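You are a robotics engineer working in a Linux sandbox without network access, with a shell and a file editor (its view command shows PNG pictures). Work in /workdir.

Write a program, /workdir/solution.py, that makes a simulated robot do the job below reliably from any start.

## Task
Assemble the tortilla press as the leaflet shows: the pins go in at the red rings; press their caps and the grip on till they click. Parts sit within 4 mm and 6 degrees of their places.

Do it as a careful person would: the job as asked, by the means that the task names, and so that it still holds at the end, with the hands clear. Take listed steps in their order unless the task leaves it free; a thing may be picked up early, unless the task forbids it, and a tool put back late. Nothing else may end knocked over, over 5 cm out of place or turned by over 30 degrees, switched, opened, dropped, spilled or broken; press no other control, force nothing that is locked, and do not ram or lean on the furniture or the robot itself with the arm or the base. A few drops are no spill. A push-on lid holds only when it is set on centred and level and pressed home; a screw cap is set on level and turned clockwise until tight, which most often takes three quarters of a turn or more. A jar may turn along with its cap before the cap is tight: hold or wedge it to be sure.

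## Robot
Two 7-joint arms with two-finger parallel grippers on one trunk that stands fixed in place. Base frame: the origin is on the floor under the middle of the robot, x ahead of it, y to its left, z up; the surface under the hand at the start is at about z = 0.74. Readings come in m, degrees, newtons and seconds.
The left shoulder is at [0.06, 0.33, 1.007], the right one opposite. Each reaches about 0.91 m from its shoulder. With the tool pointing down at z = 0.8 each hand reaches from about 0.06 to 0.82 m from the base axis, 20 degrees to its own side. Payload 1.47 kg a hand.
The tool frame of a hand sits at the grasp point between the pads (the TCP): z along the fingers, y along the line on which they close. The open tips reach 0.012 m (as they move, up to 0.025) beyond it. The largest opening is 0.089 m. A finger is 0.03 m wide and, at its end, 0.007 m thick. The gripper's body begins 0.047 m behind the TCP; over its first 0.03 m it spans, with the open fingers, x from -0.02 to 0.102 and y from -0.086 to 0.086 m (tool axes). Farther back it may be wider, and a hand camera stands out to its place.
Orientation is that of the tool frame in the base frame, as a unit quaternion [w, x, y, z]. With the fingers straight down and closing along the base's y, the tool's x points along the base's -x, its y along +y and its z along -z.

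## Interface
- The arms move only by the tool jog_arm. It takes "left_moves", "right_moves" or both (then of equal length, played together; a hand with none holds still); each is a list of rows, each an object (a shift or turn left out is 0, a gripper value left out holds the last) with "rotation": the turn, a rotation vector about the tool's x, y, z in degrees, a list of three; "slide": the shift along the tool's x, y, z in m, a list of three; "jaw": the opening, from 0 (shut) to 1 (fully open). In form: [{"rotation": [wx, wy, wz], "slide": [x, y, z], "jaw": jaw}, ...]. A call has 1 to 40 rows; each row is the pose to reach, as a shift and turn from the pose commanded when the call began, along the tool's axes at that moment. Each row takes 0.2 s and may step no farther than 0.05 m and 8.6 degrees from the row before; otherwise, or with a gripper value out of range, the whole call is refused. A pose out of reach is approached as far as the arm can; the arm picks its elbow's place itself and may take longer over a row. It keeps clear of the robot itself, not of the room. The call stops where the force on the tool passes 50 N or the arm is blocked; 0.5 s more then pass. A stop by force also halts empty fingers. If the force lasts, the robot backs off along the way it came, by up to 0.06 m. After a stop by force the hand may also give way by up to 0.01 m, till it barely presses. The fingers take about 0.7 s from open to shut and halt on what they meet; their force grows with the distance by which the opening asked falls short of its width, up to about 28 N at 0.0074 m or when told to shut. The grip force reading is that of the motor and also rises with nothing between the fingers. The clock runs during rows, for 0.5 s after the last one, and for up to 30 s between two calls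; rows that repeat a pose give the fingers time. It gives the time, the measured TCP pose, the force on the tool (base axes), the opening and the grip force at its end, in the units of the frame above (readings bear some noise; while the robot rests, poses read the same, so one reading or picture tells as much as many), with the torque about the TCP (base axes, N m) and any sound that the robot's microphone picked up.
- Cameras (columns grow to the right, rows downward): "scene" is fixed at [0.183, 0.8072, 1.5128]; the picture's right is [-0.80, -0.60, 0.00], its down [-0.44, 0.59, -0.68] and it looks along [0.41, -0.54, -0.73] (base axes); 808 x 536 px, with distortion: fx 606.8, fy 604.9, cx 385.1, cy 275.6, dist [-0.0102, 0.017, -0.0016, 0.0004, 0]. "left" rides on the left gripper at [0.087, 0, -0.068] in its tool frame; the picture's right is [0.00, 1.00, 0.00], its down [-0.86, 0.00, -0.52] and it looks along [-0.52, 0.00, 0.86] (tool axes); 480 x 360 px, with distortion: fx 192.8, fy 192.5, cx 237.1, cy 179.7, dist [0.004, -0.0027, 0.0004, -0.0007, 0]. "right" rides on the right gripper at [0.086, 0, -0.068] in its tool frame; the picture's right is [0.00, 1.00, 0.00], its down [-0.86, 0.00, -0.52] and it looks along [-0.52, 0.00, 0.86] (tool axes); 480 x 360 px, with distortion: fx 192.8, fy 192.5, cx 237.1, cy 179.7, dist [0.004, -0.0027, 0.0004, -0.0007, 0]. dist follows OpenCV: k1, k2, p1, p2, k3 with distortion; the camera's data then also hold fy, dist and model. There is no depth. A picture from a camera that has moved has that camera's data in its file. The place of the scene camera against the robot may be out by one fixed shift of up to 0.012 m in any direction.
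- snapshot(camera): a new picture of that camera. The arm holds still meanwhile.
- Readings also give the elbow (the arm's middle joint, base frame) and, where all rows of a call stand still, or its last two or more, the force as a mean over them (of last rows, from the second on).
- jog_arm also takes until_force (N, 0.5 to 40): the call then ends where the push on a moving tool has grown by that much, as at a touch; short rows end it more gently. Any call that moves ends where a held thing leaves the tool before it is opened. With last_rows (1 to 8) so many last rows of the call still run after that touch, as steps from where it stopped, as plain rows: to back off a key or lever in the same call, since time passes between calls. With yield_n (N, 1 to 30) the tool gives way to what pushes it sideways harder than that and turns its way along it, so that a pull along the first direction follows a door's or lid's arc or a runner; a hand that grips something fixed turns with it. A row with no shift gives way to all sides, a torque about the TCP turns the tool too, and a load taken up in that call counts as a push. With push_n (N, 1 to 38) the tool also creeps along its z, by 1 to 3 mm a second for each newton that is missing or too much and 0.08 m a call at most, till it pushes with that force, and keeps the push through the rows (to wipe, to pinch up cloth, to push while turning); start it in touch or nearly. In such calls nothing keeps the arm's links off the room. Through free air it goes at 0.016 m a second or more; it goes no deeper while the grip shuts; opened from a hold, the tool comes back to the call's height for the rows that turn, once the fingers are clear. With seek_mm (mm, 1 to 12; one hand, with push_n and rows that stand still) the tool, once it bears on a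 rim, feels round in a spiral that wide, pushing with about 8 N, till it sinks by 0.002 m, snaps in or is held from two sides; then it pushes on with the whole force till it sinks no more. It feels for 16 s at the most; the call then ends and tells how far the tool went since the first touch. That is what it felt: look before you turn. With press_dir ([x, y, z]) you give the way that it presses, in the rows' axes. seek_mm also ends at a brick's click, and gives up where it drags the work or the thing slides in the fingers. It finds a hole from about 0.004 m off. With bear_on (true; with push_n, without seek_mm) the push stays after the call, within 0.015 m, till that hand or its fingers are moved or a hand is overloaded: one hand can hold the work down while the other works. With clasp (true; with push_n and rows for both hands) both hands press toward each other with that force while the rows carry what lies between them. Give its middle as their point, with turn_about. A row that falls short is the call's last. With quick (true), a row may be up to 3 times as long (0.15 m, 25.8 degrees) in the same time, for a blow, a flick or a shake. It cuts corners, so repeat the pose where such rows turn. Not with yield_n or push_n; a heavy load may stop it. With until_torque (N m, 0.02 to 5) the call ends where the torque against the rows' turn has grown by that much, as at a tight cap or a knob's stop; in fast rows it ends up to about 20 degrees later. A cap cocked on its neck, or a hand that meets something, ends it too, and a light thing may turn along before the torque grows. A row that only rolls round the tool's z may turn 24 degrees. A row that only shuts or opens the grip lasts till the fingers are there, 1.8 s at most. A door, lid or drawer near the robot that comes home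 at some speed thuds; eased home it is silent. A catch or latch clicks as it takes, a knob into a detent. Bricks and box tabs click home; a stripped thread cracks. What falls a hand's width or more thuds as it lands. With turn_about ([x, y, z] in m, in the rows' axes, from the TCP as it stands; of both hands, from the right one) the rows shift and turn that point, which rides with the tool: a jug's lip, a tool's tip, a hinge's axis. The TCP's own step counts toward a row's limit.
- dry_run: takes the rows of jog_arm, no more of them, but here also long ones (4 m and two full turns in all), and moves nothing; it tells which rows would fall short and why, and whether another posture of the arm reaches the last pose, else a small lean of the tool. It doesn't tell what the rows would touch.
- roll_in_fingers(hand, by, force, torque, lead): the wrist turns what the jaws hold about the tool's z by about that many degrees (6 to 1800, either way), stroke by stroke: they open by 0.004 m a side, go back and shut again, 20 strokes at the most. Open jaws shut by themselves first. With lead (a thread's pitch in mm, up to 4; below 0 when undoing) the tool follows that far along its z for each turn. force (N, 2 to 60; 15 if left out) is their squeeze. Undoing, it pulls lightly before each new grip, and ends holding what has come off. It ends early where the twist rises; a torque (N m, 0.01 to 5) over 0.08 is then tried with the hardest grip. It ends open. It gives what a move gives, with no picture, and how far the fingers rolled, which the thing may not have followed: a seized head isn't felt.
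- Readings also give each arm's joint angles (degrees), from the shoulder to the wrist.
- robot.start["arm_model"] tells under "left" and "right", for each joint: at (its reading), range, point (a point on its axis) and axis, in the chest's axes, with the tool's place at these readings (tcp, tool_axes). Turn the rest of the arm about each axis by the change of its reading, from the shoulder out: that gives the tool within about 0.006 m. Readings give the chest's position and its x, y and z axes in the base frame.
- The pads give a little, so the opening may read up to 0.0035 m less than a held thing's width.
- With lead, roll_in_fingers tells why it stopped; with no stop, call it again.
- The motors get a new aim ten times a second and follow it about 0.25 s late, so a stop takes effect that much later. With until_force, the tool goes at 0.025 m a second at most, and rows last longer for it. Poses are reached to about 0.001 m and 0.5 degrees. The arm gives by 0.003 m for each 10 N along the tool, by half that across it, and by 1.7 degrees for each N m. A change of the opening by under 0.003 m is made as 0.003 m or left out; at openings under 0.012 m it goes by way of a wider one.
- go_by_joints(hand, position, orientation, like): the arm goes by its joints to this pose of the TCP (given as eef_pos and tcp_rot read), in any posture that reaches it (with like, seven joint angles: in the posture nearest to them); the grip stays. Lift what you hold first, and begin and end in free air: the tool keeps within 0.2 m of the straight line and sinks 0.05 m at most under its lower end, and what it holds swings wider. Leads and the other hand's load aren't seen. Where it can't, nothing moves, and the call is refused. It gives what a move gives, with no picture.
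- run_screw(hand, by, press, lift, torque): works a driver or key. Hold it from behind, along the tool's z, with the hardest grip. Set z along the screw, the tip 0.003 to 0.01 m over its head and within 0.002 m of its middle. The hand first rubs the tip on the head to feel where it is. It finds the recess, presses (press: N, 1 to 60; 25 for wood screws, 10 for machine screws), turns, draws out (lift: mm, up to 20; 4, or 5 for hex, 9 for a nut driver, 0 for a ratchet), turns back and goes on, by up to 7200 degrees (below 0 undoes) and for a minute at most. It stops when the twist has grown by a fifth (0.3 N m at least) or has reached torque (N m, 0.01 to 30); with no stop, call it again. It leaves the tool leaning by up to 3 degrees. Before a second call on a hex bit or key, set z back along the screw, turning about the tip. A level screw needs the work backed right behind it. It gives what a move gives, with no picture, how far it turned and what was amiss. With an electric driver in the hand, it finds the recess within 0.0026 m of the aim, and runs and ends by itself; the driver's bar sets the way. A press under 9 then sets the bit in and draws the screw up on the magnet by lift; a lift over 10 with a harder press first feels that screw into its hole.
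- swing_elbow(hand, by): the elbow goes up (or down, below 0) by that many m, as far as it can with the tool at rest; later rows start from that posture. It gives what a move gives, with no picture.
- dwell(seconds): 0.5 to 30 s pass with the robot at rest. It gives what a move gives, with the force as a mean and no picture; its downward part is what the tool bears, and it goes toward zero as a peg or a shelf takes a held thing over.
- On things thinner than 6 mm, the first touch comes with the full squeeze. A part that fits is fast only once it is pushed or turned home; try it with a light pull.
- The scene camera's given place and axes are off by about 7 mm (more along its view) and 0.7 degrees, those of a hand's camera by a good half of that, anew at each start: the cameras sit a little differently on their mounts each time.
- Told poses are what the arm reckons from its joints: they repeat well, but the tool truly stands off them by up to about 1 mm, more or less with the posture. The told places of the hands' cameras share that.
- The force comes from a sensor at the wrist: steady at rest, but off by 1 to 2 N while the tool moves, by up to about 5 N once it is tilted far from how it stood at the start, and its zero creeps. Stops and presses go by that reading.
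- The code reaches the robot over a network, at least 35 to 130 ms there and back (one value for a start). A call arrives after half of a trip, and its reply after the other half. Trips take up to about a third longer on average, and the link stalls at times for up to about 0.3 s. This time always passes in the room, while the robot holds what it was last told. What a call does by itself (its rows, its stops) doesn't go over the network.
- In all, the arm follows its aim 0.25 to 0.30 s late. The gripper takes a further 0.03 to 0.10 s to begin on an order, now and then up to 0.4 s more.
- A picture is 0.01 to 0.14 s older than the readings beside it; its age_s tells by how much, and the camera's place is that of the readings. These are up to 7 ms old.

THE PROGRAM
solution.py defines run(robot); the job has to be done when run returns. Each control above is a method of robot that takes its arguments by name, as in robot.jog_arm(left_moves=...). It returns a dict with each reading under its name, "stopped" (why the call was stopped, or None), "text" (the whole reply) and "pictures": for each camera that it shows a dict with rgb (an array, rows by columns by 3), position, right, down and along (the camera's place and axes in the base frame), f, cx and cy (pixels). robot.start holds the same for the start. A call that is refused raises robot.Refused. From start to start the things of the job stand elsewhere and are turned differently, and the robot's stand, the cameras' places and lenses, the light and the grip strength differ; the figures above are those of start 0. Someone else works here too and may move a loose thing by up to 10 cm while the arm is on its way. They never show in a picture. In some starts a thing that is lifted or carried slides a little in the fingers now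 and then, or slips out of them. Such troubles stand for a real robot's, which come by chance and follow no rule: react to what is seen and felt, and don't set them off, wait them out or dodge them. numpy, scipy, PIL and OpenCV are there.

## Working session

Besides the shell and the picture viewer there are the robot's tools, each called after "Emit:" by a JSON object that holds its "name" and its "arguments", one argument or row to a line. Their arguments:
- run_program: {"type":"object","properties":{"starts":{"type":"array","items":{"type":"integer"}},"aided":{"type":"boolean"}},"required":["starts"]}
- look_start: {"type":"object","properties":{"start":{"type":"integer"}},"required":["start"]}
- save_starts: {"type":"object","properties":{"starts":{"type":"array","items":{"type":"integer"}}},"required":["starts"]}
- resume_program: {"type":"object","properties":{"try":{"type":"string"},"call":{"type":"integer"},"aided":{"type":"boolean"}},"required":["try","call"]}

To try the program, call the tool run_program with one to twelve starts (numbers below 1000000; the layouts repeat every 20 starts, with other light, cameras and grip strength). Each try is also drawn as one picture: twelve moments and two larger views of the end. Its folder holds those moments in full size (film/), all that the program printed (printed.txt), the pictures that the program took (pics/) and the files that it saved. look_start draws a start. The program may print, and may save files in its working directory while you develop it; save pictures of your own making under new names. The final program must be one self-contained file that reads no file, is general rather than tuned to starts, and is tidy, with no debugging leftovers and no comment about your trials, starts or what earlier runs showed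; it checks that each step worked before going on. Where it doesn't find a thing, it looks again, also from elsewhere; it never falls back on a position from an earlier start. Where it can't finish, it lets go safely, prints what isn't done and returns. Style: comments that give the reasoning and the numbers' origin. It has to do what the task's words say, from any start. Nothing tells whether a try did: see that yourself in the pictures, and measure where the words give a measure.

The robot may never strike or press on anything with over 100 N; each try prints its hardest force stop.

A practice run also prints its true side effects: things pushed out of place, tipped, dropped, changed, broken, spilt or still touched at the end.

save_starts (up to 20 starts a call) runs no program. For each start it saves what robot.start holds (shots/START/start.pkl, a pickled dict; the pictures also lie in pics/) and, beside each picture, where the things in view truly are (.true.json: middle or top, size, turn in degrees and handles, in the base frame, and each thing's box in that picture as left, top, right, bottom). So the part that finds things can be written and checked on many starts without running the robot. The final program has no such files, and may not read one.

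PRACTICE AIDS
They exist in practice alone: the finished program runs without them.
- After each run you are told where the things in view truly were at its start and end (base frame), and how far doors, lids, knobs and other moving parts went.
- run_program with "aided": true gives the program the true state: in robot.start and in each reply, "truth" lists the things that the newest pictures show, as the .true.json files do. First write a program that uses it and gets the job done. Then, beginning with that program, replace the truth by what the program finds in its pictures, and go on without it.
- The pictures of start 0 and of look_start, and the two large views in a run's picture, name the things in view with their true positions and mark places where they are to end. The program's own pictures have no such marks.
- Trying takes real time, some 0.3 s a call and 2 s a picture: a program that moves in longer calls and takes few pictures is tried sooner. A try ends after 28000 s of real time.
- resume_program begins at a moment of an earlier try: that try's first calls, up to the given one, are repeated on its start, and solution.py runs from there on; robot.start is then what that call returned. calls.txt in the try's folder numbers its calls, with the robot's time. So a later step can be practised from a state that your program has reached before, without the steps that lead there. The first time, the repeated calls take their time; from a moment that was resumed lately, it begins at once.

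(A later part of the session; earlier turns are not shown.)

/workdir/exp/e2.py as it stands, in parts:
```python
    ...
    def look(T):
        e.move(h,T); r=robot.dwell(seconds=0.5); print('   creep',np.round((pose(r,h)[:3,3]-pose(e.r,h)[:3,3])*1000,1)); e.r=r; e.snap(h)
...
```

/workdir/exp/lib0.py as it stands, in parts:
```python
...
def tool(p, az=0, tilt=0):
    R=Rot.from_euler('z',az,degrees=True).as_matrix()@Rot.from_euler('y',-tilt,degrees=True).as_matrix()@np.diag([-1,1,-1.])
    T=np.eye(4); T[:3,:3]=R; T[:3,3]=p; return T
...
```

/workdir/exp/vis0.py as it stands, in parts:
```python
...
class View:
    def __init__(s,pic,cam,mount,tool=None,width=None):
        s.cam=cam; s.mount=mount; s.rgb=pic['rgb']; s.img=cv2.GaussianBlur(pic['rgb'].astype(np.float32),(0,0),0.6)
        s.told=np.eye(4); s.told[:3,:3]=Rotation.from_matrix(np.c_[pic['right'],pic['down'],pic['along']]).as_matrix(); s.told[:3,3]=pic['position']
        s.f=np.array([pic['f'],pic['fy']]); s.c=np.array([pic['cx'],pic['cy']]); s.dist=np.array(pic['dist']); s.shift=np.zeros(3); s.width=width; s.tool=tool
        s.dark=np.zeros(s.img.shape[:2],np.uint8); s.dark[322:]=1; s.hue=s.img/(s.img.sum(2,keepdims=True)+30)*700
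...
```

```bash
mkdir -p /workdir/src /workdir/dev && cd /workdir && cat > src/a_geometry.py <<'EOF'
"""Assemble a tortilla press with two arms.

The leaflet's order is: lid on the base, pin through the short posts, its cap, lever between the
tall posts, pin through them, its cap, grip on the lever's peg. Pins enter at the red rings.

Every part has a model made of convex solids. It is found by its colour and outline, then measured
by fitting the model's edges to the pictures of the hand cameras. Grasps are not fixed: they are
chosen from many, by reach and clearance, both where the part lies and where it is to go. Each step
ends with a look at its result, and is repeated from the state that this look shows if it failed.

Poses are 4 x 4 matrices in metres, angles are degrees, and model dimensions are millimetres.
"""
import itertools
from functools import lru_cache

import cv2
import numpy as np
from numpy.linalg import inv, norm
from scipy.spatial import ConvexHull
from scipy.spatial.transform import Rotation

MM = 1e-3
BENCH = 0.74  # height of the work surface, from the task
UP = np.array([0.0, 0.0, 1.0])
SIDE = {"left": 1, "right": -1}
OTHER = {"left": "right", "right": "left"}


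class Setback(Exception):
    """An action did not go as planned; the step can be tried again after a new look."""


# ---------------------------------------------------------------------------------------- geometry

def unit(v):
    return v / np.maximum(norm(v, axis=-1, keepdims=True), 1e-12)


def ramp(value, zero, one):
    """0 at `zero`, 1 at `one`, linear between them and constant outside."""
    return np.clip((value - zero) / (one - zero), 0, 1)


def wrap(angle):
    return (angle + 180) % 360 - 180


def pose_of(place, rotation):
    pose = np.eye(4)
    pose[:3, :3], pose[:3, 3] = rotation.as_matrix(), place
    return pose


def frame(x=0.0, y=0.0, z=0.0, yaw=0.0, pitch=0.0, roll=0.0):
    return pose_of((x, y, z), Rotation.from_euler("ZYX", (yaw, pitch, roll), degrees=True))


def twist(step):
    """The pose for a shift and a rotation vector (in radians), as six numbers."""
    return pose_of(step[:3], Rotation.from_rotvec(step[3:]))


def untwist(pose):
    return np.r_[pose[:3, 3], Rotation.from_matrix(pose[:3, :3]).as_rotvec()]


def carry(pose, points):
    """Points as seen from outside one pose, or outside each of a stack of poses."""
    if pose.ndim == 2:
        return points @ pose[:3, :3].T + pose[:3, 3]
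    return points @ np.swapaxes(pose[..., :3, :3], -1, -2) + pose[..., None, :3, 3]


def shifted(pose, by):
    moved = pose.copy()
    moved[..., :3, 3] += by
    return moved


def apart(a, b):
    """Distance and angle between two poses."""
    step = untwist(inv(a) @ b)
    return norm(step[:3]), np.degrees(norm(step[3:]))


def between(a, b, share):
    return a @ twist(share * untwist(inv(a) @ b))


def heading(vector):
    return np.degrees(np.arctan2(vector[..., 1], vector[..., 0]))


def box(xs, ys, zs):
    return np.array(list(itertools.product(xs, ys, zs)), float) * MM


def rod(stations, sides, axis=0, at=(0, 0, 0)):
    """A prism or cone along one axis, from (place on the axis, width across flats) pairs."""
    angles = (np.arange(sides) + 0.5) * 2 * np.pi / sides
    ring = np.c_[np.cos(angles), np.sin(angles)] / 2 / np.cos(np.pi / sides)
    corners = np.vstack([np.c_[np.full(sides, place), ring * width] for place, width in stations])
    return (np.roll(corners, axis, axis=1) + at) * MM


class Shape:
    """A union of convex solids, with points along its edges for edge fitting and clearance tests.

    `circles` are holes and painted rings on upright faces: (centre, outward normal, diameter).
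    """

    def __init__(self, solids, circles=(), spacing=4 * MM):
        self.solids = solids
        self.corners = np.vstack(solids)
        self.low, self.high = self.corners.min(0), self.corners.max(0)
        hulls = [ConvexHull(solid) for solid in solids]
        planes = [np.unique(hull.equations.round(6), axis=0) for hull in hulls]
        self.planes = np.vstack(planes)
        self.first_plane = np.cumsum([0] + [len(p) for p in planes[:-1]])
        rows = [row for index, hull in enumerate(hulls) for row in self._edges(hull, index, spacing)]
        for centre, normal, diameter in circles:
            across = np.cross(normal, UP)
            for angle in np.arange(16) * np.pi / 8:
                out = UP * np.cos(angle) + across * np.sin(angle)
                rows.append(np.r_[(centre + out * diameter / 2) * MM, np.cross(normal, out),
                                  normal, normal, 1, diameter * MM * np.pi / 16, -1])
        rows = np.array(rows)
        self.points, self.tangents, self.normal_a, self.normal_b = np.split(rows[:, :12], 4, axis=1)
        self.sharp, self.lengths, self.solid_of = rows[:, 12] > 0, rows[:, 13], rows[:, 14].astype(int)
        # An evenly spread rank for each point, to thin them out in far views (golden ratio steps).
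        self.rank = np.arange(len(rows)) * 0.618034 % 1

    @staticmethod
    def _edges(hull, index, spacing):
        for facet, corners in enumerate(hull.simplices):
            for opposite, neighbour in enumerate(hull.neighbors[facet]):
                a, b = hull.equations[facet, :3], hull.equations[neighbour, :3]
                if neighbour < facet or a @ b > 0.9995:
                    continue
                start, end = hull.points[np.delete(corners, opposite)]
                length = norm(end - start)
                count = max(1, int(length / spacing))
                sharp = a @ b < 0.85  # facets of round parts show only on the outline
                for share in (np.arange(count) + 0.5) / count:
                    yield np.r_[start + share * (end - start), (end - start) / length, a, b, sharp,
                                length / count, index]

    def distance(self, points):
        """Distance of points from the shape, negative inside; beside a corner it errs low."""
        heights = points @ self.planes[:, :3].T + self.planes[:, 3]
        return np.maximum.reduceat(heights, self.first_plane, axis=-1).min(-1)

    def near(self, points, within):
        """Like distance, but only up to `within`, which spares the work for far points."""
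        close = ((points > self.low - within) & (points < self.high + within)).all(-1)
        result = np.full(close.shape, within)
        if close.any():
            result[close] = np.minimum(self.distance(points[close]), within)
        return result

    def hides(self, eye, points, grown=0.0):
        """Whether the line from each point to the eye passes through the shape."""
        height = points @ self.planes[:, :3].T + self.planes[:, 3] - grown
        rate = (eye - points) @ self.planes[:, :3].T
        crossing = -height / np.where(rate == 0, 1e-12, rate)
        enter = np.maximum.reduceat(np.where(rate < 0, crossing, 0), self.first_plane, axis=1)
        leave = np.minimum.reduceat(np.where(rate < 0, 1, crossing), self.first_plane, axis=1)
        return (np.maximum(enter, 0) < np.minimum(leave, 1)).any(1)


def gap(shape, pose, obstacles, within=0.03):
    """The least distance between a shape and (shape, pose) obstacles, counted up to `within`."""
    least = within
    for other, other_pose in obstacles:
        relative = inv(other_pose) @ pose
        corners = carry(relative, shape.corners)
        if (corners.min(0) > other.high + within).any() or (corners.max(0) < other.low - within).any():
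            continue
        least = min(least, other.near(np.vstack([corners, carry(relative, shape.points)]), within).min(),
                    shape.near(carry(inv(relative), other.points), within).min())
    return least

EOF
cat > src/b_parts.py <<'EOF'

# ------------------------------------------------------------------------------------------ models
# All dimensions were measured on pictures of the parts and of the gripper, taken from many sides.

OPEN = 0.089  # largest opening
PAD_HALF_WIDTH, PAD_LENGTH, PAD_THICKNESS = 14.8, 38, 7.4
# The told place of either hand camera in its tool frame (picture right, down, along).
TOLD_MOUNT = twist(np.array([0.0866, 0, -0.0679, -0.4259, -0.4262, 1.5286]))


def tip_reach(opening):
    """How far the fingertips stand beyond the TCP: they swing on 55 mm links, 12 mm when open."""
    return (12 + np.sqrt(55 ** 2 - (opening / MM / 2 - 9) ** 2) - 42.04) * MM


@lru_cache(maxsize=None)
def _hand_shape(millimetres, with_camera):
    tip, y, x = tip_reach(millimetres * MM) / MM, millimetres / 2, PAD_HALF_WIDTH
    root = tip - PAD_LENGTH
    solids = [box((-20, 20), (-50, 50), (-47, -80))]
    for k in (1, -1):
        solids += [box((-x, x), (k * y, k * (y + PAD_THICKNESS)), (tip, root)),
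                   box((-10, 10), (k * y, k * (y + 11.5)), (tip - 12, root)),
                   np.vstack([box((-17, 17), (k * y, k * (y + 17)), (root, -60)),
                              box((-17, 17), (k * (y + 42),), (root - 18, -60))])]
    if with_camera:
        solids += [np.vstack([box((-20, 20), (-50, 50), (-80,)), box((-42, 42), (-52, 52), (-110, -170))]),
                   rod([(-300, 104), (-170, 104)], 8, axis=2),
                   np.vstack([box((65, 115), (-25, 25), (-52, -105)), box((30,), (-12, 12), (-130, -150))])]
    return Shape(solids, spacing=6 * MM)


def hand_shape(opening, with_camera=True):
    """Fingers, links and body in the tool frame; with the camera also the wrist."""
    return _hand_shape(int(round(np.clip(opening, 0, OPEN) / MM)), with_camera)


class Pinch:
    """Two opposite faces that the pads can take: the frame's y is the line of closing."""

    def __init__(self, pose, width, half_x, half_z, slides):
        self.pose, self.width, self.slides = pose, width * MM, slides
        grid = np.linspace(-0.9, 0.9, 7)
        self.face = box(grid * half_x, (0,), grid * half_z)
        self.area = 4 * half_x * half_z


class Kind:
    """What is known about one sort of part.

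    rests:   its poses when it lies on a level surface, at the origin
    outline: (height, rectangles) of its top view in each rest, for the search
    turns:   angles by which that outline is ambiguous
    """

    def __init__(self, shape, colour, rests, outlines, turns, pinches=(), bore=None):
        self.shape, self.colour, self.rests, self.outlines = shape, colour, rests, outlines
        self.turns, self.pinches, self.bore = turns, pinches, bore
        # Points well inside the solids: wherever they are seen, the part's colour must show.
        middles = np.array([solid.mean(0) for solid in shape.solids])
        keep = (shape.solid_of >= 0) & (shape.rank < 150 / len(shape.rank))
        self.inside = 0.6 * shape.points[keep] + 0.4 * middles[shape.solid_of[keep]]


# The press frame has its origin on the bench under the middle of the plate, x toward the red
# rings and y toward the short posts. Both bores are given as (y, z).
LID_BORE, LEVER_BORE = (116.5, 54.3), (-117.2, 91.0)
POST_INNER, POST_OUTER, POST_NEAR, POST_FAR = 19.6, 41.4, 97, 137
PLATE_TOP, SHORT_TOP, TALL_TOP = 28.9, 74.3, 110.7
RIB_TOP, LID_HOLE = 46.0, (116.3, 24.3)  # in the lid's frame: origin under the middle of its plate
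LEVER_HALF, LEVER_HIGH, LEVER_HOLE = 97, 27.5, (-79.4, 14.2)  # origin under the middle of the bar
PEG_END = 126
HEAD_HALF, PIN_END = 8.3, 107  # pins, caps and the grip point along x, the way that they go on
CAP_HALF, CAP_DEPTH = 9.3, 13
GRIP_HALF = 34.5


def base_kind():
    solids, circles = [box((-94.6, 94.6), (-94.6, 94.6), (4, PLATE_TOP))], []
    for end, top, (y, z) in ((1, SHORT_TOP, LID_BORE), (-1, TALL_TOP, LEVER_BORE)):
        span = (end * POST_NEAR, end * POST_FAR)
        solids.append(box((-POST_INNER, POST_INNER), span, (4, 27.2)))
        circles.append((np.array([POST_OUTER, y, z]), (1, 0, 0), 33))
        for k in (1, -1):
            solids.append(box((k * POST_INNER, k * POST_OUTER), span, (4, top)))
            circles += [(np.array([k * POST_OUTER, y, z]), (k, 0, 0), 11),
                        (np.array([k * POST_INNER, y, z]), (-k, 0, 0), 11)]
    # To slide the base, the pads take the top 30 mm of a post across its 40 mm side.
    pinches = [Pinch(frame(k * 30.5 * MM, end * 117 * MM, (top - 15) * MM), 40, 11, 15, (0,))
               for k in (1, -1) for end, top in ((1, SHORT_TOP), (-1, TALL_TOP))]
    outline = (PLATE_TOP, [(-95, 95, -95, 95), (-41, 41, -137, 137)])
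    return Kind(Shape(solids, circles), "brown", [np.eye(4)], [outline], (0, 180), pinches)


def lid_kind():
    half = 17.7
    shape = Shape([box((-94.5, 94.5), (-94.5, 94.5), (0, 16.6)),
                   box((-half, half), (-84.5, 95), (16.6, RIB_TOP)),
                   box((-half, half), (96, 135), (5, RIB_TOP))],
                  [(np.array([k * half, *LID_HOLE]), (k, 0, 0), 11) for k in (1, -1)])
    # The tongue puts the centre of mass 9 mm off the middle of the plate.
    pinch = Pinch(frame(0, 9 * MM, 32 * MM, yaw=90), 2 * half, 15, 14, (0,))
    outline = (17, [(-95, 95, -95, 95), (-18, 18, 95, 135)])
    return Kind(shape, "tan", [np.eye(4)], [outline], (0, 90, 180, 270), [pinch])


def lever_kind():
    half, middle = 17.8, LEVER_HOLE[1]
    shape = Shape([box((-half, half), (-LEVER_HALF, LEVER_HALF), (0, LEVER_HIGH)),
                   rod([(LEVER_HALF, 11.6), (PEG_END - 4, 11.6), (PEG_END, 8)], 16, 1, (0, 0, middle))],
                  [(np.array([k * half, *LEVER_HOLE]), (k, 0, 0), 11) for k in (1, -1)])
    pinches = [Pinch(frame(0, 3 * MM, 14 * MM, yaw=90), 2 * half, 15, 13, (0,))]
    outline = (24, [(-18, 18, -97, 97), (-6, 6, 97, 126)])
    return Kind(shape, "tan", [np.eye(4)], [outline], (0, 180), pinches)


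def flats(width, half_length, slides, rolls=(0,)):
    """Pinches on opposite flats of an octagon that lies along x; a flat is 0.414 widths wide."""
    return [Pinch(frame(roll=roll), width, half_length, 0.207 * width, slides) for roll in rolls]


def pin_kind():
    shape = Shape([rod([(-HEAD_HALF, 21), (HEAD_HALF, 21)], 8),
                   rod([(HEAD_HALF, 9.9), (PIN_END - 5, 9.9), (PIN_END, 5.6)], 16)], spacing=3 * MM)
    # It lies level in its rest; on the bench it dips by (21 - 9.9) / 2 over its shaft's length.
    rests = [frame(z=20.3 * MM), frame(z=11 * MM, pitch=3.4)]
    rectangles = [(-8, 8, -10, 10), (8, 106, -5, 5)]
    return Kind(shape, "grey", rests, [(20, rectangles), (9, rectangles)], (0,),
                flats(21, HEAD_HALF, range(-15, 16, 3)))


def cap_kind():
    shape = Shape([rod([(-CAP_HALF - 1.5, 18), (-CAP_HALF, 21), (CAP_HALF, 21)], 8)], spacing=2.5 * MM)
    rests = [frame(z=10.5 * MM), frame(z=CAP_HALF * MM, pitch=90), frame(z=(CAP_HALF + 1.5) * MM, pitch=-90)]
    pinches = flats(21, CAP_HALF, range(-15, 16, 3), (0, 45, 90, 135))
    pinches.append(Pinch(frame(x=-0.7 * MM, yaw=90), 2 * CAP_HALF + 1.5, 8, 8, (-5, 0, 5)))
    outline = (11, [(-11, 11, -11, 11)])
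    return Kind(shape, "dark", rests, [outline] * 3, range(0, 180, 20), pinches, (CAP_HALF, 10.3))


def grip_kind():
    shape = Shape([rod([(-GRIP_HALF, 24.9), (GRIP_HALF, 24.9)], 8)], spacing=3 * MM)
    return Kind(shape, "red", [frame(z=12.5 * MM)], [(13, [(-35, 35, -13, 13)])], (0,),
                flats(24.9, 20, (-5, 0, 5)), (GRIP_HALF, 14))


def rest_kind():
    shape = Shape([box((k * 22, k * 30), (-41.8, 41.8), (0, 20.8)) for k in (1, -1)])
    return Kind(shape, "tan", [np.eye(4)], [], (0,))


class Part:
    """One thing on the bench. While it is held, `grasp` is the tool's pose in the part's frame."""

    def __init__(self, name, kind):
        self.name, self.kind, self.shape = name, kind, kind.shape
        self.pose = self.hand = self.grasp = None

EOF
cat > src/c_vision.py <<'EOF'

# ------------------------------------------------------------------------------------------ vision

class Camera:
    """What has been learnt about one hand camera: its offset from the told place, and its colours."""

    def __init__(self):
        self.offset = np.eye(4)
        self.wood = np.zeros(3)


class View:
    """One picture, with the hands that were in the way when it was taken."""

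    def __init__(self, picture, camera, opening, other_hand=None):
        self.camera = camera
        self.image = cv2.GaussianBlur(picture["rgb"].astype(np.float32), (0, 0), 0.6)
        axes = np.c_[picture["right"], picture["down"], picture["along"]]
        self.told = pose_of(picture["position"], Rotation.from_matrix(axes))
        self.tool = self.told @ inv(TOLD_MOUNT)
        self.focal = np.array([picture["f"], picture.get("fy", picture["f"])])
        self.centre = np.array([picture["cx"], picture["cy"]])
        self.distortion = picture.get("dist", (0,) * 5)
        self.hands = [(hand_shape(opening, False), self.tool)] + ([other_hand] if other_hand else [])
        self.height, self.width = self.image.shape[:2]

    @property
    def pose(self):
        return self.told @ self.camera.offset

    @property
    def eye(self):
        return self.pose[:3, 3]

    def pixels(self, points):
        local = carry(inv(self.pose), points)
        x, y = (np.clip(local[..., i] / np.maximum(local[..., 2], 1e-3), -2, 2) for i in (0, 1))
        k1, k2, p1, p2, k3 = self.distortion
        r2 = x * x + y * y
        radial = 1 + r2 * (k1 + r2 * (k2 + r2 * k3))
        return np.stack([x * radial + 2 * p1 * x * y + p2 * (r2 + 2 * x * x),
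                         y * radial + p1 * (r2 + 2 * y * y) + 2 * p2 * x * y], -1) * self.focal + self.centre

    def shows(self, points, obstacles):
        """Which points are in the picture and not hidden; the gripper's body fills the last rows."""
        pixels = self.pixels(points)
        seen = ((pixels > 4) & (pixels < (self.width - 5, 0.89 * self.height))).all(-1)
        for (shape, pose), grown in [(h, 1.2 * MM) for h in self.hands] + [(o, 0) for o in obstacles]:
            if seen.any():
                back = inv(pose)
                seen[seen] = ~shape.hides(carry(back, self.eye), carry(back, points[seen]), grown)
        return seen

    def tints(self):
        """Log red/green, log green/blue and log green: a colour cast only adds a constant to them."""
        logs = np.log(self.image + 8)
        return np.dstack([logs[..., 0] - logs[..., 1], logs[..., 1] - logs[..., 2], logs[..., 1]])

    def likeness(self, colour):
        """How much each pixel has the named colour (0 to 1), judged against the bench's wood.

        The limits lie halfway between the values that the materials show under different lights.
        """
        red, yellow, bright = np.moveaxis(self.tints() - self.camera.wood, -1, 0)
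        grey = ramp(red + yellow, -0.1, -0.25)
        if colour == "wood":
            return ramp(np.abs(red), 0.12, 0.07) * ramp(np.abs(yellow), 0.14, 0.08) * ramp(bright, -0.9, -0.6)
        if colour == "tan":
            return ramp(yellow + 0.2 * np.maximum(bright, 0), 0.04, 0.1) * ramp(red - yellow, 0.1, 0.03)
        if colour == "brown":
            return ramp(red - yellow / 2, 0.08, 0.17) * ramp(red - 2 * yellow, 0.8, 0.6)
        if colour == "red":
            return ramp(red - 2 * yellow, 0.5, 0.8)
        if colour == "dark":
            return np.maximum(grey * ramp(bright, 0.15, -0.1), ramp(bright, -0.7, -1) * ramp(red, 0.1, 0))
        if colour == "white":
            return grey * ramp(bright, 0.0, 0.15)
        return grey


def sample(image, pixels, interpolation=cv2.INTER_LINEAR):
    pixels = pixels.astype(np.float32)
    return cv2.remap(image, pixels[..., 0], pixels[..., 1], interpolation, borderMode=cv2.BORDER_REPLICATE)


def edge_offsets(view, points, tangents, reach, by_hue=None):
    """Search across each model edge, up to `reach` pixels, for the edge in the picture.

    Returns how far each edge moves in the picture per metre of its point, the offset of the edge
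    that was found, and its contrast. Edges marked `by_hue` ignore brightness, because the highlight
    on a steel shaft is stronger than its outline.
    """
    pixels = view.pixels(points)
    along = unit(view.pixels(points + tangents * 1e-4) - pixels)
    across = np.c_[-along[:, 1], along[:, 0]]
    rates = np.stack([((view.pixels(points + axis * 1e-5) - pixels) * across).sum(1) / 1e-5
                      for axis in np.eye(3)], 1)
    steps = np.arange(-reach - 1.5, reach + 1.51, 0.5)
    line = pixels[:, None] + steps[:, None] * across[:, None]
    profile = sum(sample(view.image, line + k * along[:, None], cv2.INTER_CUBIC) for k in (-1.3, 0, 1.3)) / 3
    if by_hue is not None:
        hue = 700 * profile[by_hue] / (profile[by_hue].sum(2, keepdims=True) + 30)
        profile[by_hue] = hue - hue.mean(2, keepdims=True)
    slope = norm(profile[:, 2:] - profile[:, :-2], axis=2)
    before, middle, after = slope[:, :-2], slope[:, 1:-1], slope[:, 2:]
    # Any clear edge will do, so contrast counts little above 25; the nearer one is preferred.
    merit = np.minimum(middle, 25 + 0.1 * middle) * np.exp(-(steps[2:-2] / reach) ** 2)
    merit *= (middle >= before) & (middle > after)
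    best = np.arange(len(points)), merit.argmax(1)
    a, b, c = before[best], middle[best], after[best]
    offsets = steps[2:-2][best[1]] + 0.25 * (a - c) / np.minimum(a - 2 * b + c, -1e-6)
    found = merit[best] > 0
    return rates, np.where(found, offsets, 0), np.where(found, b, 0)


def visible_edges(view, shape, pose, obstacles):
    """Indices of the outline and crease points that the view shows, about 3 pixels apart or more."""
    eye = carry(inv(pose), view.eye)
    rays = eye - shape.points
    toward = unit(rays)
    a, b = (toward * shape.normal_a).sum(1), (toward * shape.normal_b).sum(1)
    edge = ((a > 0) != (b > 0)) | (shape.sharp & (np.minimum(a, b) > 0.15))
    length = shape.lengths * norm(np.cross(toward, shape.tangents), axis=1) * view.focal[0] / norm(rays, axis=1)
    index = np.flatnonzero(edge & (shape.rank < length / 3))
    lifted = shape.points[index] + 1.5 * MM * toward[index]  # so that an edge does not hide itself
    return index[view.shows(carry(pose, lifted), [(shape, pose)] + obstacles)]


def edge_equations(view, part, pose, index, reach):
    """Residuals, weights, and their rates by the part's pose and by the camera's offset."""
    local = part.shape.points[index]
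    points = carry(pose, local)
    steel = (part.shape.solid_of[index] == 1) & (part.kind.colour == "grey")
    rates, offsets, contrast = edge_offsets(view, points, part.shape.tangents[index] @ pose[:3, :3].T,
                                            reach, steel)
    # Edges are good to 0.4 pixel; faint ones and outliers count less.
    weights = ramp(contrast, 3, 13) / (1 + (offsets / (0.3 * reach)) ** 2) ** 2 / 0.4 ** 2
    in_part, in_camera = rates @ pose[:3, :3], rates @ view.pose[:3, :3]
    by_pose = np.c_[in_part, np.cross(local, in_part)]
    by_camera = -np.c_[in_camera, np.cross(carry(inv(view.pose), points), in_camera)]
    return offsets, weights, by_pose, by_camera


def stiffness(pose, about, millimetres, degrees):
    """Prior weights on a pose's error, from its spreads along and round the axes of `about`."""
    relative = inv(about) @ pose
    turn, place = relative[:3, :3], relative[:3, 3]
    adjoint = np.block([[turn, np.cross(place, turn.T).T], [np.zeros((3, 3)), turn]])
    scaled = adjoint / np.r_[np.multiply(millimetres, MM), np.radians(degrees)][:, None]
    return scaled.T @ scaled


def on_level(pose):
    """The prior for a part that lies on something level: free to slide and turn, not to tip."""
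    return stiffness(pose, frame(*pose[:3, 3]), (10, 10, 0.3), (0.1, 0.1, 10))


def fit_pose(part, pose, prior, views, obstacles, reaches=(5, 4, 3, 2, 2, 1.5)):
    """Move the model from `pose` until its edges lie on those in the views (Gauss-Newton)."""
    start = pose
    for round_, reach in enumerate(reaches):
        if round_ % 3 == 0:
            shown = [visible_edges(view, part.shape, pose, obstacles) for view in views]
        matrix, vector = prior.copy(), -prior @ untwist(inv(start) @ pose)
        for view, index in zip(views, shown):
            if len(index):
                offsets, weights, rates, _ = edge_equations(view, part, pose, index, reach)
                matrix += rates.T @ (rates * weights[:, None])
                vector += rates.T @ (weights * offsets)
        pose = pose @ twist(np.linalg.solve(matrix, vector))
    return pose


def agreement(part, pose, views, obstacles):
    """How well the views bear out a pose (0 to 1): edges in place, times colour in place."""
    hits, colours = [], []
    for view in views:
        index = visible_edges(view, part.shape, pose, obstacles)
        if len(index):
            hits.append(edge_equations(view, part, pose, index, 3)[1] * 0.4 ** 2)
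        inside = carry(pose, part.kind.inside)
        inside = inside[view.shows(inside, obstacles)]
        if len(inside):
            colours.append(sample(view.likeness(part.kind.colour), view.pixels(inside)[None])[0])
    if not colours or sum(map(len, hits)) < 8:
        return 0.0
    return float(np.concatenate(hits).mean() * ramp(np.concatenate(colours).mean(), 0.15, 0.6))


def bore_shade(part, pose, view, obstacles):
    """How much darker than its rim the middle of the end face is that the view shows (log ratio).

    Returns that and the sign of the end, +1 for the one that the pose takes for the mouth; or None.
    """
    half, diameter = part.kind.bore
    ray = unit(carry(inv(pose), view.eye))
    end = np.sign(ray[0])
    circle = rod([(0, 1)], 12)
    face = np.array([end * half * MM, 0, 0])
    middle, rim = (carry(pose, face + circle * size) for size in (0.45 * diameter, diameter + 5))
    if abs(ray[0]) < 0.4 or view.shows(np.vstack([middle, rim]), obstacles).mean() < 0.8:
        return None
    grey = view.image.mean(2)
    inner, outer = (np.median(sample(grey, view.pixels(points)[None])) for points in (middle, rim))
    return float(np.log((outer + 4) / (inner + 4))), end


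def calibrate_on_fingers(views):
    """Shift a camera until the outline of its own open fingers is where the pictures have it.

    The told place is several millimetres out. The fingers are black, so the brightest value of each
    pixel over all views gives them the best contrast.
    """
    view, camera = views[0], views[0].camera
    image, view.image = view.image, np.max([v.image for v in views], axis=0)
    x, y, tip = PAD_HALF_WIDTH, OPEN / MM / 2 - 0.1, 10.7  # the rounded tip looks 1.3 mm short
    back = y + PAD_THICKNESS
    lines = (((-x, y, tip - 3), (-x, y, tip - 33), 14, (0, -1, 0)),
             ((3 - x, y, tip), (x - 5, y, tip), 8, (0, -1, 0)),
             ((x, y + 2.5, tip), (x, back - 1.5, tip), 4, (0, 0, 1)),
             ((x, back, tip - 2), (x, back, tip - 11), 6, (0, 1, 0)))
    rows = np.array([np.array([point * MM, unit(np.subtract(end, start)), outward]) * (1, k, 1)
                     for k in (1, -1) for start, end, count, outward in lines
                     for point in np.linspace(start, end, count)])
    points = carry(view.tool, rows[:, 0])
    tangents, outward = (rows[:, i] @ view.tool[:3, :3].T for i in (1, 2))
    pixels = view.pixels(points)
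    across = unit(view.pixels(points + tangents * 1e-4) - pixels)[:, ::-1] * (-1, 1)
    across *= np.sign(((view.pixels(points + outward * 1e-4) - pixels) * across).sum(1))[:, None]
    # First a plain search over 16 mm each way, for dark inside the outline and bright outside.
    shifts = box(*[np.linspace(-16, 16, 27)] * 3)
    moved = view.pixels(points - shifts[:, None] @ view.pose[:3, :3].T)
    shade = cv2.GaussianBlur(np.log(view.image.mean(2) + 20), (0, 0), 1.2)
    step = np.clip(sample(shade, moved + 1.5 * across) - sample(shade, moved - 1.5 * across), -0.5, 0.5)
    camera.offset = camera.offset @ frame(*shifts[step.mean(1).argmax()])
    for reach in (3, 2, 1.5, 1.5):
        rates, offsets, contrast = edge_offsets(view, points, tangents, reach)
        weights = (contrast > 12) / (1 + (offsets / (0.3 * reach)) ** 2)
        shift = np.linalg.lstsq(-rates @ view.pose[:3, :3] * weights[:, None], offsets * weights, rcond=None)
        camera.offset = camera.offset @ frame(*shift[0])
    view.image = image


def calibrate_on_parts(parts, views):
    """Fit the cameras' offsets and the parts' poses to all the views at once.

    The fingers have fixed where each camera sees its TCP, to under a millimetre; what is left is
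    mainly a turn about that point, which the task puts at some tenths of a degree.
    """
    cameras = list({id(view.camera): view.camera for view in views}.values())
    starts = [part.pose for part in parts] + [camera.offset for camera in cameras]
    priors = [on_level(part.pose) for part in parts]
    priors += [stiffness(TOLD_MOUNT, np.eye(4), (0.2,) * 3, (0.4,) * 3) for _ in cameras]
    poses = list(starts)
    for reach in (3, 3, 2, 2, 1.5, 1.5):
        matrix, vector = np.zeros((6 * len(poses),) * 2), np.zeros(6 * len(poses))
        for k, (start, pose, prior) in enumerate(zip(starts, poses, priors)):
            matrix[6 * k:6 * k + 6, 6 * k:6 * k + 6] = prior
            vector[6 * k:6 * k + 6] = -prior @ untwist(inv(start) @ pose)
        for view, (k, part) in itertools.product(views, enumerate(parts)):
            index = visible_edges(view, part.shape, part.pose, [(p.shape, p.pose) for p in parts if p != part])
            if len(index):
                offsets, weights, *rates = edge_equations(view, part, part.pose, index, reach)
                weights *= min(1, 60 / len(index))  # the errors along one part's edges are not independent
                c = len(parts) + cameras.index(view.camera)
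                slots, rates = np.r_[6 * k:6 * k + 6, 6 * c:6 * c + 6], np.hstack(rates)
                matrix[np.ix_(slots, slots)] += rates.T @ (rates * weights[:, None])
                vector[slots] += rates.T @ (weights * offsets)
        poses = [pose @ twist(step) for pose, step in zip(poses, np.linalg.solve(matrix, vector).reshape(-1, 6))]
        for part, pose in zip(parts, poses):
            part.pose = pose
        for camera, pose in zip(cameras, poses[len(parts):]):
            camera.offset = pose


# A plan of all that the arms can reach, for the search: rows run along x, columns along y.
CELL = 2.5 * MM
PLAN = np.dstack(np.meshgrid(np.arange(0.25, 1.05, CELL), np.arange(-0.55, 0.8, CELL), indexing="ij"))


def cell_of(points):
    return (points[..., :2] - PLAN[0, 0]) / CELL


def plan_view(views, layer, heights, covers=()):
    """Lay `layer(view)` of all views on the surface with the given heights, and average them.

    Hands and the (shape, pose) `covers` are left out. Near, steep views count most. Returns the
    mean and where there is one.
    """
    points = np.dstack([PLAN, np.broadcast_to(heights, PLAN.shape[:2])])
    total = weight = 0
    for view in views:
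        valid = np.zeros((view.height, view.width), np.uint8)
        valid[2:int(0.89 * view.height), 2:-2] = 1
        for shape, pose in view.hands + list(covers):
            for solid in shape.solids:
                corners = carry(pose, solid)
                if carry(inv(view.pose), corners)[:, 2].min() > 0.01:
                    cv2.fillConvexPoly(valid, cv2.convexHull(view.pixels(corners).astype(np.int32)), 0)
        valid = cv2.erode(valid, np.ones((5, 5), np.uint8))
        pixels = view.pixels(points)
        share = sample(valid, pixels, cv2.INTER_NEAREST) / norm(points - view.eye, axis=2) ** 3
        total = total + share[..., None] * np.atleast_3d(sample(layer(view), pixels))
        weight = weight + share
    return np.squeeze(total / np.maximum(weight, 1e-9)[..., None]).astype(np.float32), weight > 0


def learn_wood(views):
    """Take the bench's colour in one camera: the median of the warm tints that cover most of it."""
    tints, seen = plan_view(views, View.tints, BENCH)
    tints = tints[seen & (PLAN[..., 0] > 0.4) & (PLAN[..., 0] < 0.8)]
    warm = (tints[:, 0] > 0.08) & (tints[:, 0] < 0.35) & (tints[:, 1] > 0.15) & (tints[:, 1] < 0.5)
    views[0].camera.wood = np.median(tints[warm & (tints[:, 2] > 4)], axis=0).astype(np.float32)


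def outline_matches(layer, rectangles, allowed, count):
    """The best (score, x, y, yaw) for an outline: the colour inside it, less that in a band round it."""
    corners = [box((x0, x1), (y0, y1), (0,)) for x0, x1, y0, y1 in rectangles]
    radius = norm(np.vstack(corners), axis=1).max()
    half = int(radius / CELL) + 6
    best, best_yaw = np.full(layer.shape, -1, np.float32), np.zeros(layer.shape)
    for yaw in np.arange(0, 360, 4 if radius > 0.05 else 10):
        inner = np.zeros((2 * half + 1,) * 2, np.uint8)
        for rectangle in corners:
            cells = carry(frame(yaw=yaw), rectangle)[:, 1::-1] / CELL + half
            cv2.fillConvexPoly(inner, cv2.convexHull((16 * cells).astype(np.int32)), 1, shift=4)
        band = cv2.dilate(inner, np.ones((9, 9), np.uint8)) - inner
        score = cv2.filter2D(layer, -1, (inner / inner.sum() - band / band.sum()).astype(np.float32))
        best_yaw[score > best] = yaw
        best = np.maximum(best, score)
    best[~allowed] = -1
    matches = []
    for _ in range(count):
        cell = np.unravel_index(best.argmax(), best.shape)
        if best[cell] > 0.15:
            matches.append((best[cell], *PLAN[cell], best_yaw[cell]))
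        best[norm(PLAN - PLAN[cell], axis=2) < max(0.02, radius / 4)] = -1
    return matches

EOF
cat > dev/lib.py <<'EOF'
import sys,glob,pickle,json,os,time
ns={}
def load(upto='z'):
    src=''.join(open(f).read() for f in sorted(glob.glob('/workdir/src/*.py')) if os.path.basename(f)[0]<=upto)
    open('/workdir/tmp/_sol.py','w').write(src); sys.path.insert(0,'/workdir/tmp')
    import _sol; return _sol
def truth(i):
    th={}
    for c in('scene','left','right'):
        for t in json.load(open(f'/workdir/shots/{i%20}/pics/000_{c}.true.json'))['things']: th[t['name'],tuple(t['centre'])]=t
    return list(th.values())
EOF
cat > dev/t1.py <<'EOF'
import sys; sys.path.insert(0,'dev')
from lib import *
S=load('c'); globals().update({k:v for k,v in vars(S).items() if not k.startswith('__')})
out=[]
for i in map(int,sys.argv[1:]):
    s=pickle.load(open(f'shots/{i}/start.pkl','rb')); views=[]
    for c in SIDE:
        o=OTHER[c]; w,x,y,z=s[o+'_tcp_rot']
        v=View(s['pictures'][c],Camera(),0.089,(hand_shape(0.089),pose_of(s[o+'_eef_pos'],Rotation.from_quat([x,y,z,w])))); t=time.time(); calibrate_on_fingers([v]); learn_wood([v]); views.append(v); print(time.time()-t,v.camera.offset[:3,3]*1000,v.camera.wood)
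    rgb=plan_view(views,lambda v:v.image,BENCH+.015)[0][...,::-1]
    L=lambda c: plan_view(views,lambda v:v.likeness(c),BENCH+.015)[0]*255
    out.append(np.hstack([im[::-1,::-1] for im in(rgb,np.dstack([L('wood')*.6,L('tan'),L('brown')]),np.dstack([L('dark'),L('grey')*.5+L('white')*.5,L('red')]))]))
cv2.imwrite('tmp/a.png',np.vstack(out))
EOF
python dev/t1.py 0 5 8 12
```

```text
0.262728214263916 [ 0.71469913 -2.14858475 -2.06878186] [0.20295992 0.28508294 4.9797716 ]
0.17397689819335938 [2.80368115 2.40288495 4.24304066] [0.20718984 0.2769521  5.034786  ]
0.16032123565673828 [-2.39523667  2.64122523  8.16281284] [0.22043277 0.2893847  4.795057  ]
0.17392444610595703 [-1.52103624  1.56921112  5.3815261 ] [0.23739794 0.30383238 4.933112  ]
0.16664934158325195 [ 0.17551535 -0.8626977   2.22160716] [0.1811403  0.27737495 4.910077  ]
0.16612911224365234 [2.32714606 2.60702406 5.19869671] [0.19619793 0.2660573  4.9045844 ]
0.14223456382751465 [-3.79522336  0.3681844   6.79308342] [0.2022672  0.27351242 4.8216467 ]
0.13504695892333984 [-2.6660604   2.62294405 -2.59661627] [0.15130296 0.22811836 4.907663  ][ WARN:0@2.769] global loadsave.cpp:1063 imwrite_ Unsupported depth image for selected encoder is fallbacked to CV_8U.
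```

View /workdir/tmp/a.png

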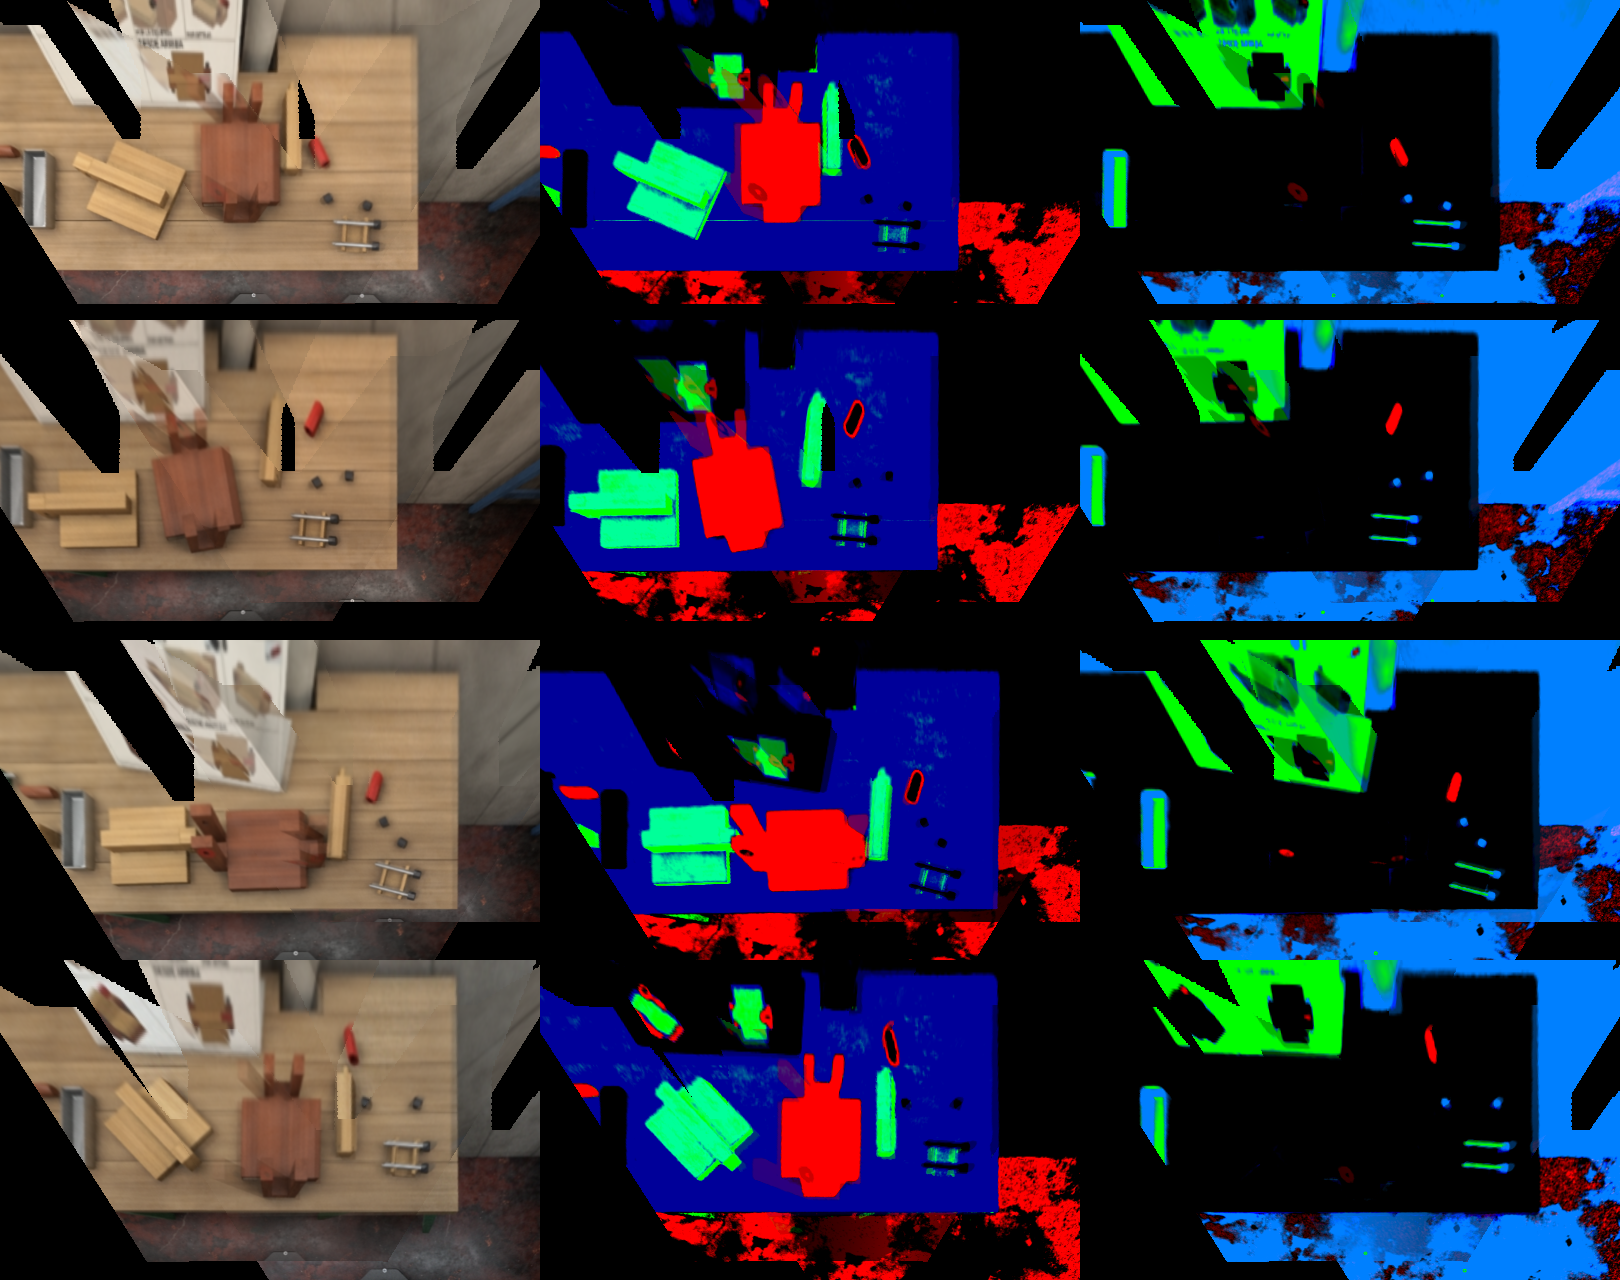

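```bash
cd /workdir && cat > dev/t2.py <<'EOF'
import sys; sys.path.insert(0,'dev')
from lib import *
S=load('c'); globals().update({k:v for k,v in vars(S).items() if not k.startswith('__')})
out=[]
for i in range(20):
    s=pickle.load(open(f'shots/{i}/start.pkl','rb')); views=[]
    for c in SIDE:
        o=OTHER[c]; w,x,y,z=s[o+'_tcp_rot']
        v=View(s['pictures'][c],Camera(),0.089,(hand_shape(0.089),pose_of(s[o+'_eef_pos'],Rotation.from_quat([x,y,z,w])))); t=time.time(); calibrate_on_fingers([v]); learn_wood([v]); views.append(v)
    rgb=np.ascontiguousarray(plan_view(views,lambda v:v.image,BENCH)[0][::-1,::-1,::-1]).astype(np.uint8)
    for x in (.4,.8): cv2.line(rgb,(0,int((1.05-x)/CELL)),(20,int((1.05-x)/CELL)),(0,255,255),1)
    cv2.putText(rgb,str(i),(470,30),0,1,(0,255,255),2)
    out.append(cv2.resize(rgb,None,fx=.8,fy=.8,interpolation=cv2.INTER_AREA))
cv2.imwrite('tmp/a.png',np.vstack([np.hstack(out[k:k+4]) for k in range(0,20,4)]))
EOF
python dev/t2.py
```

```text
(no output)
```

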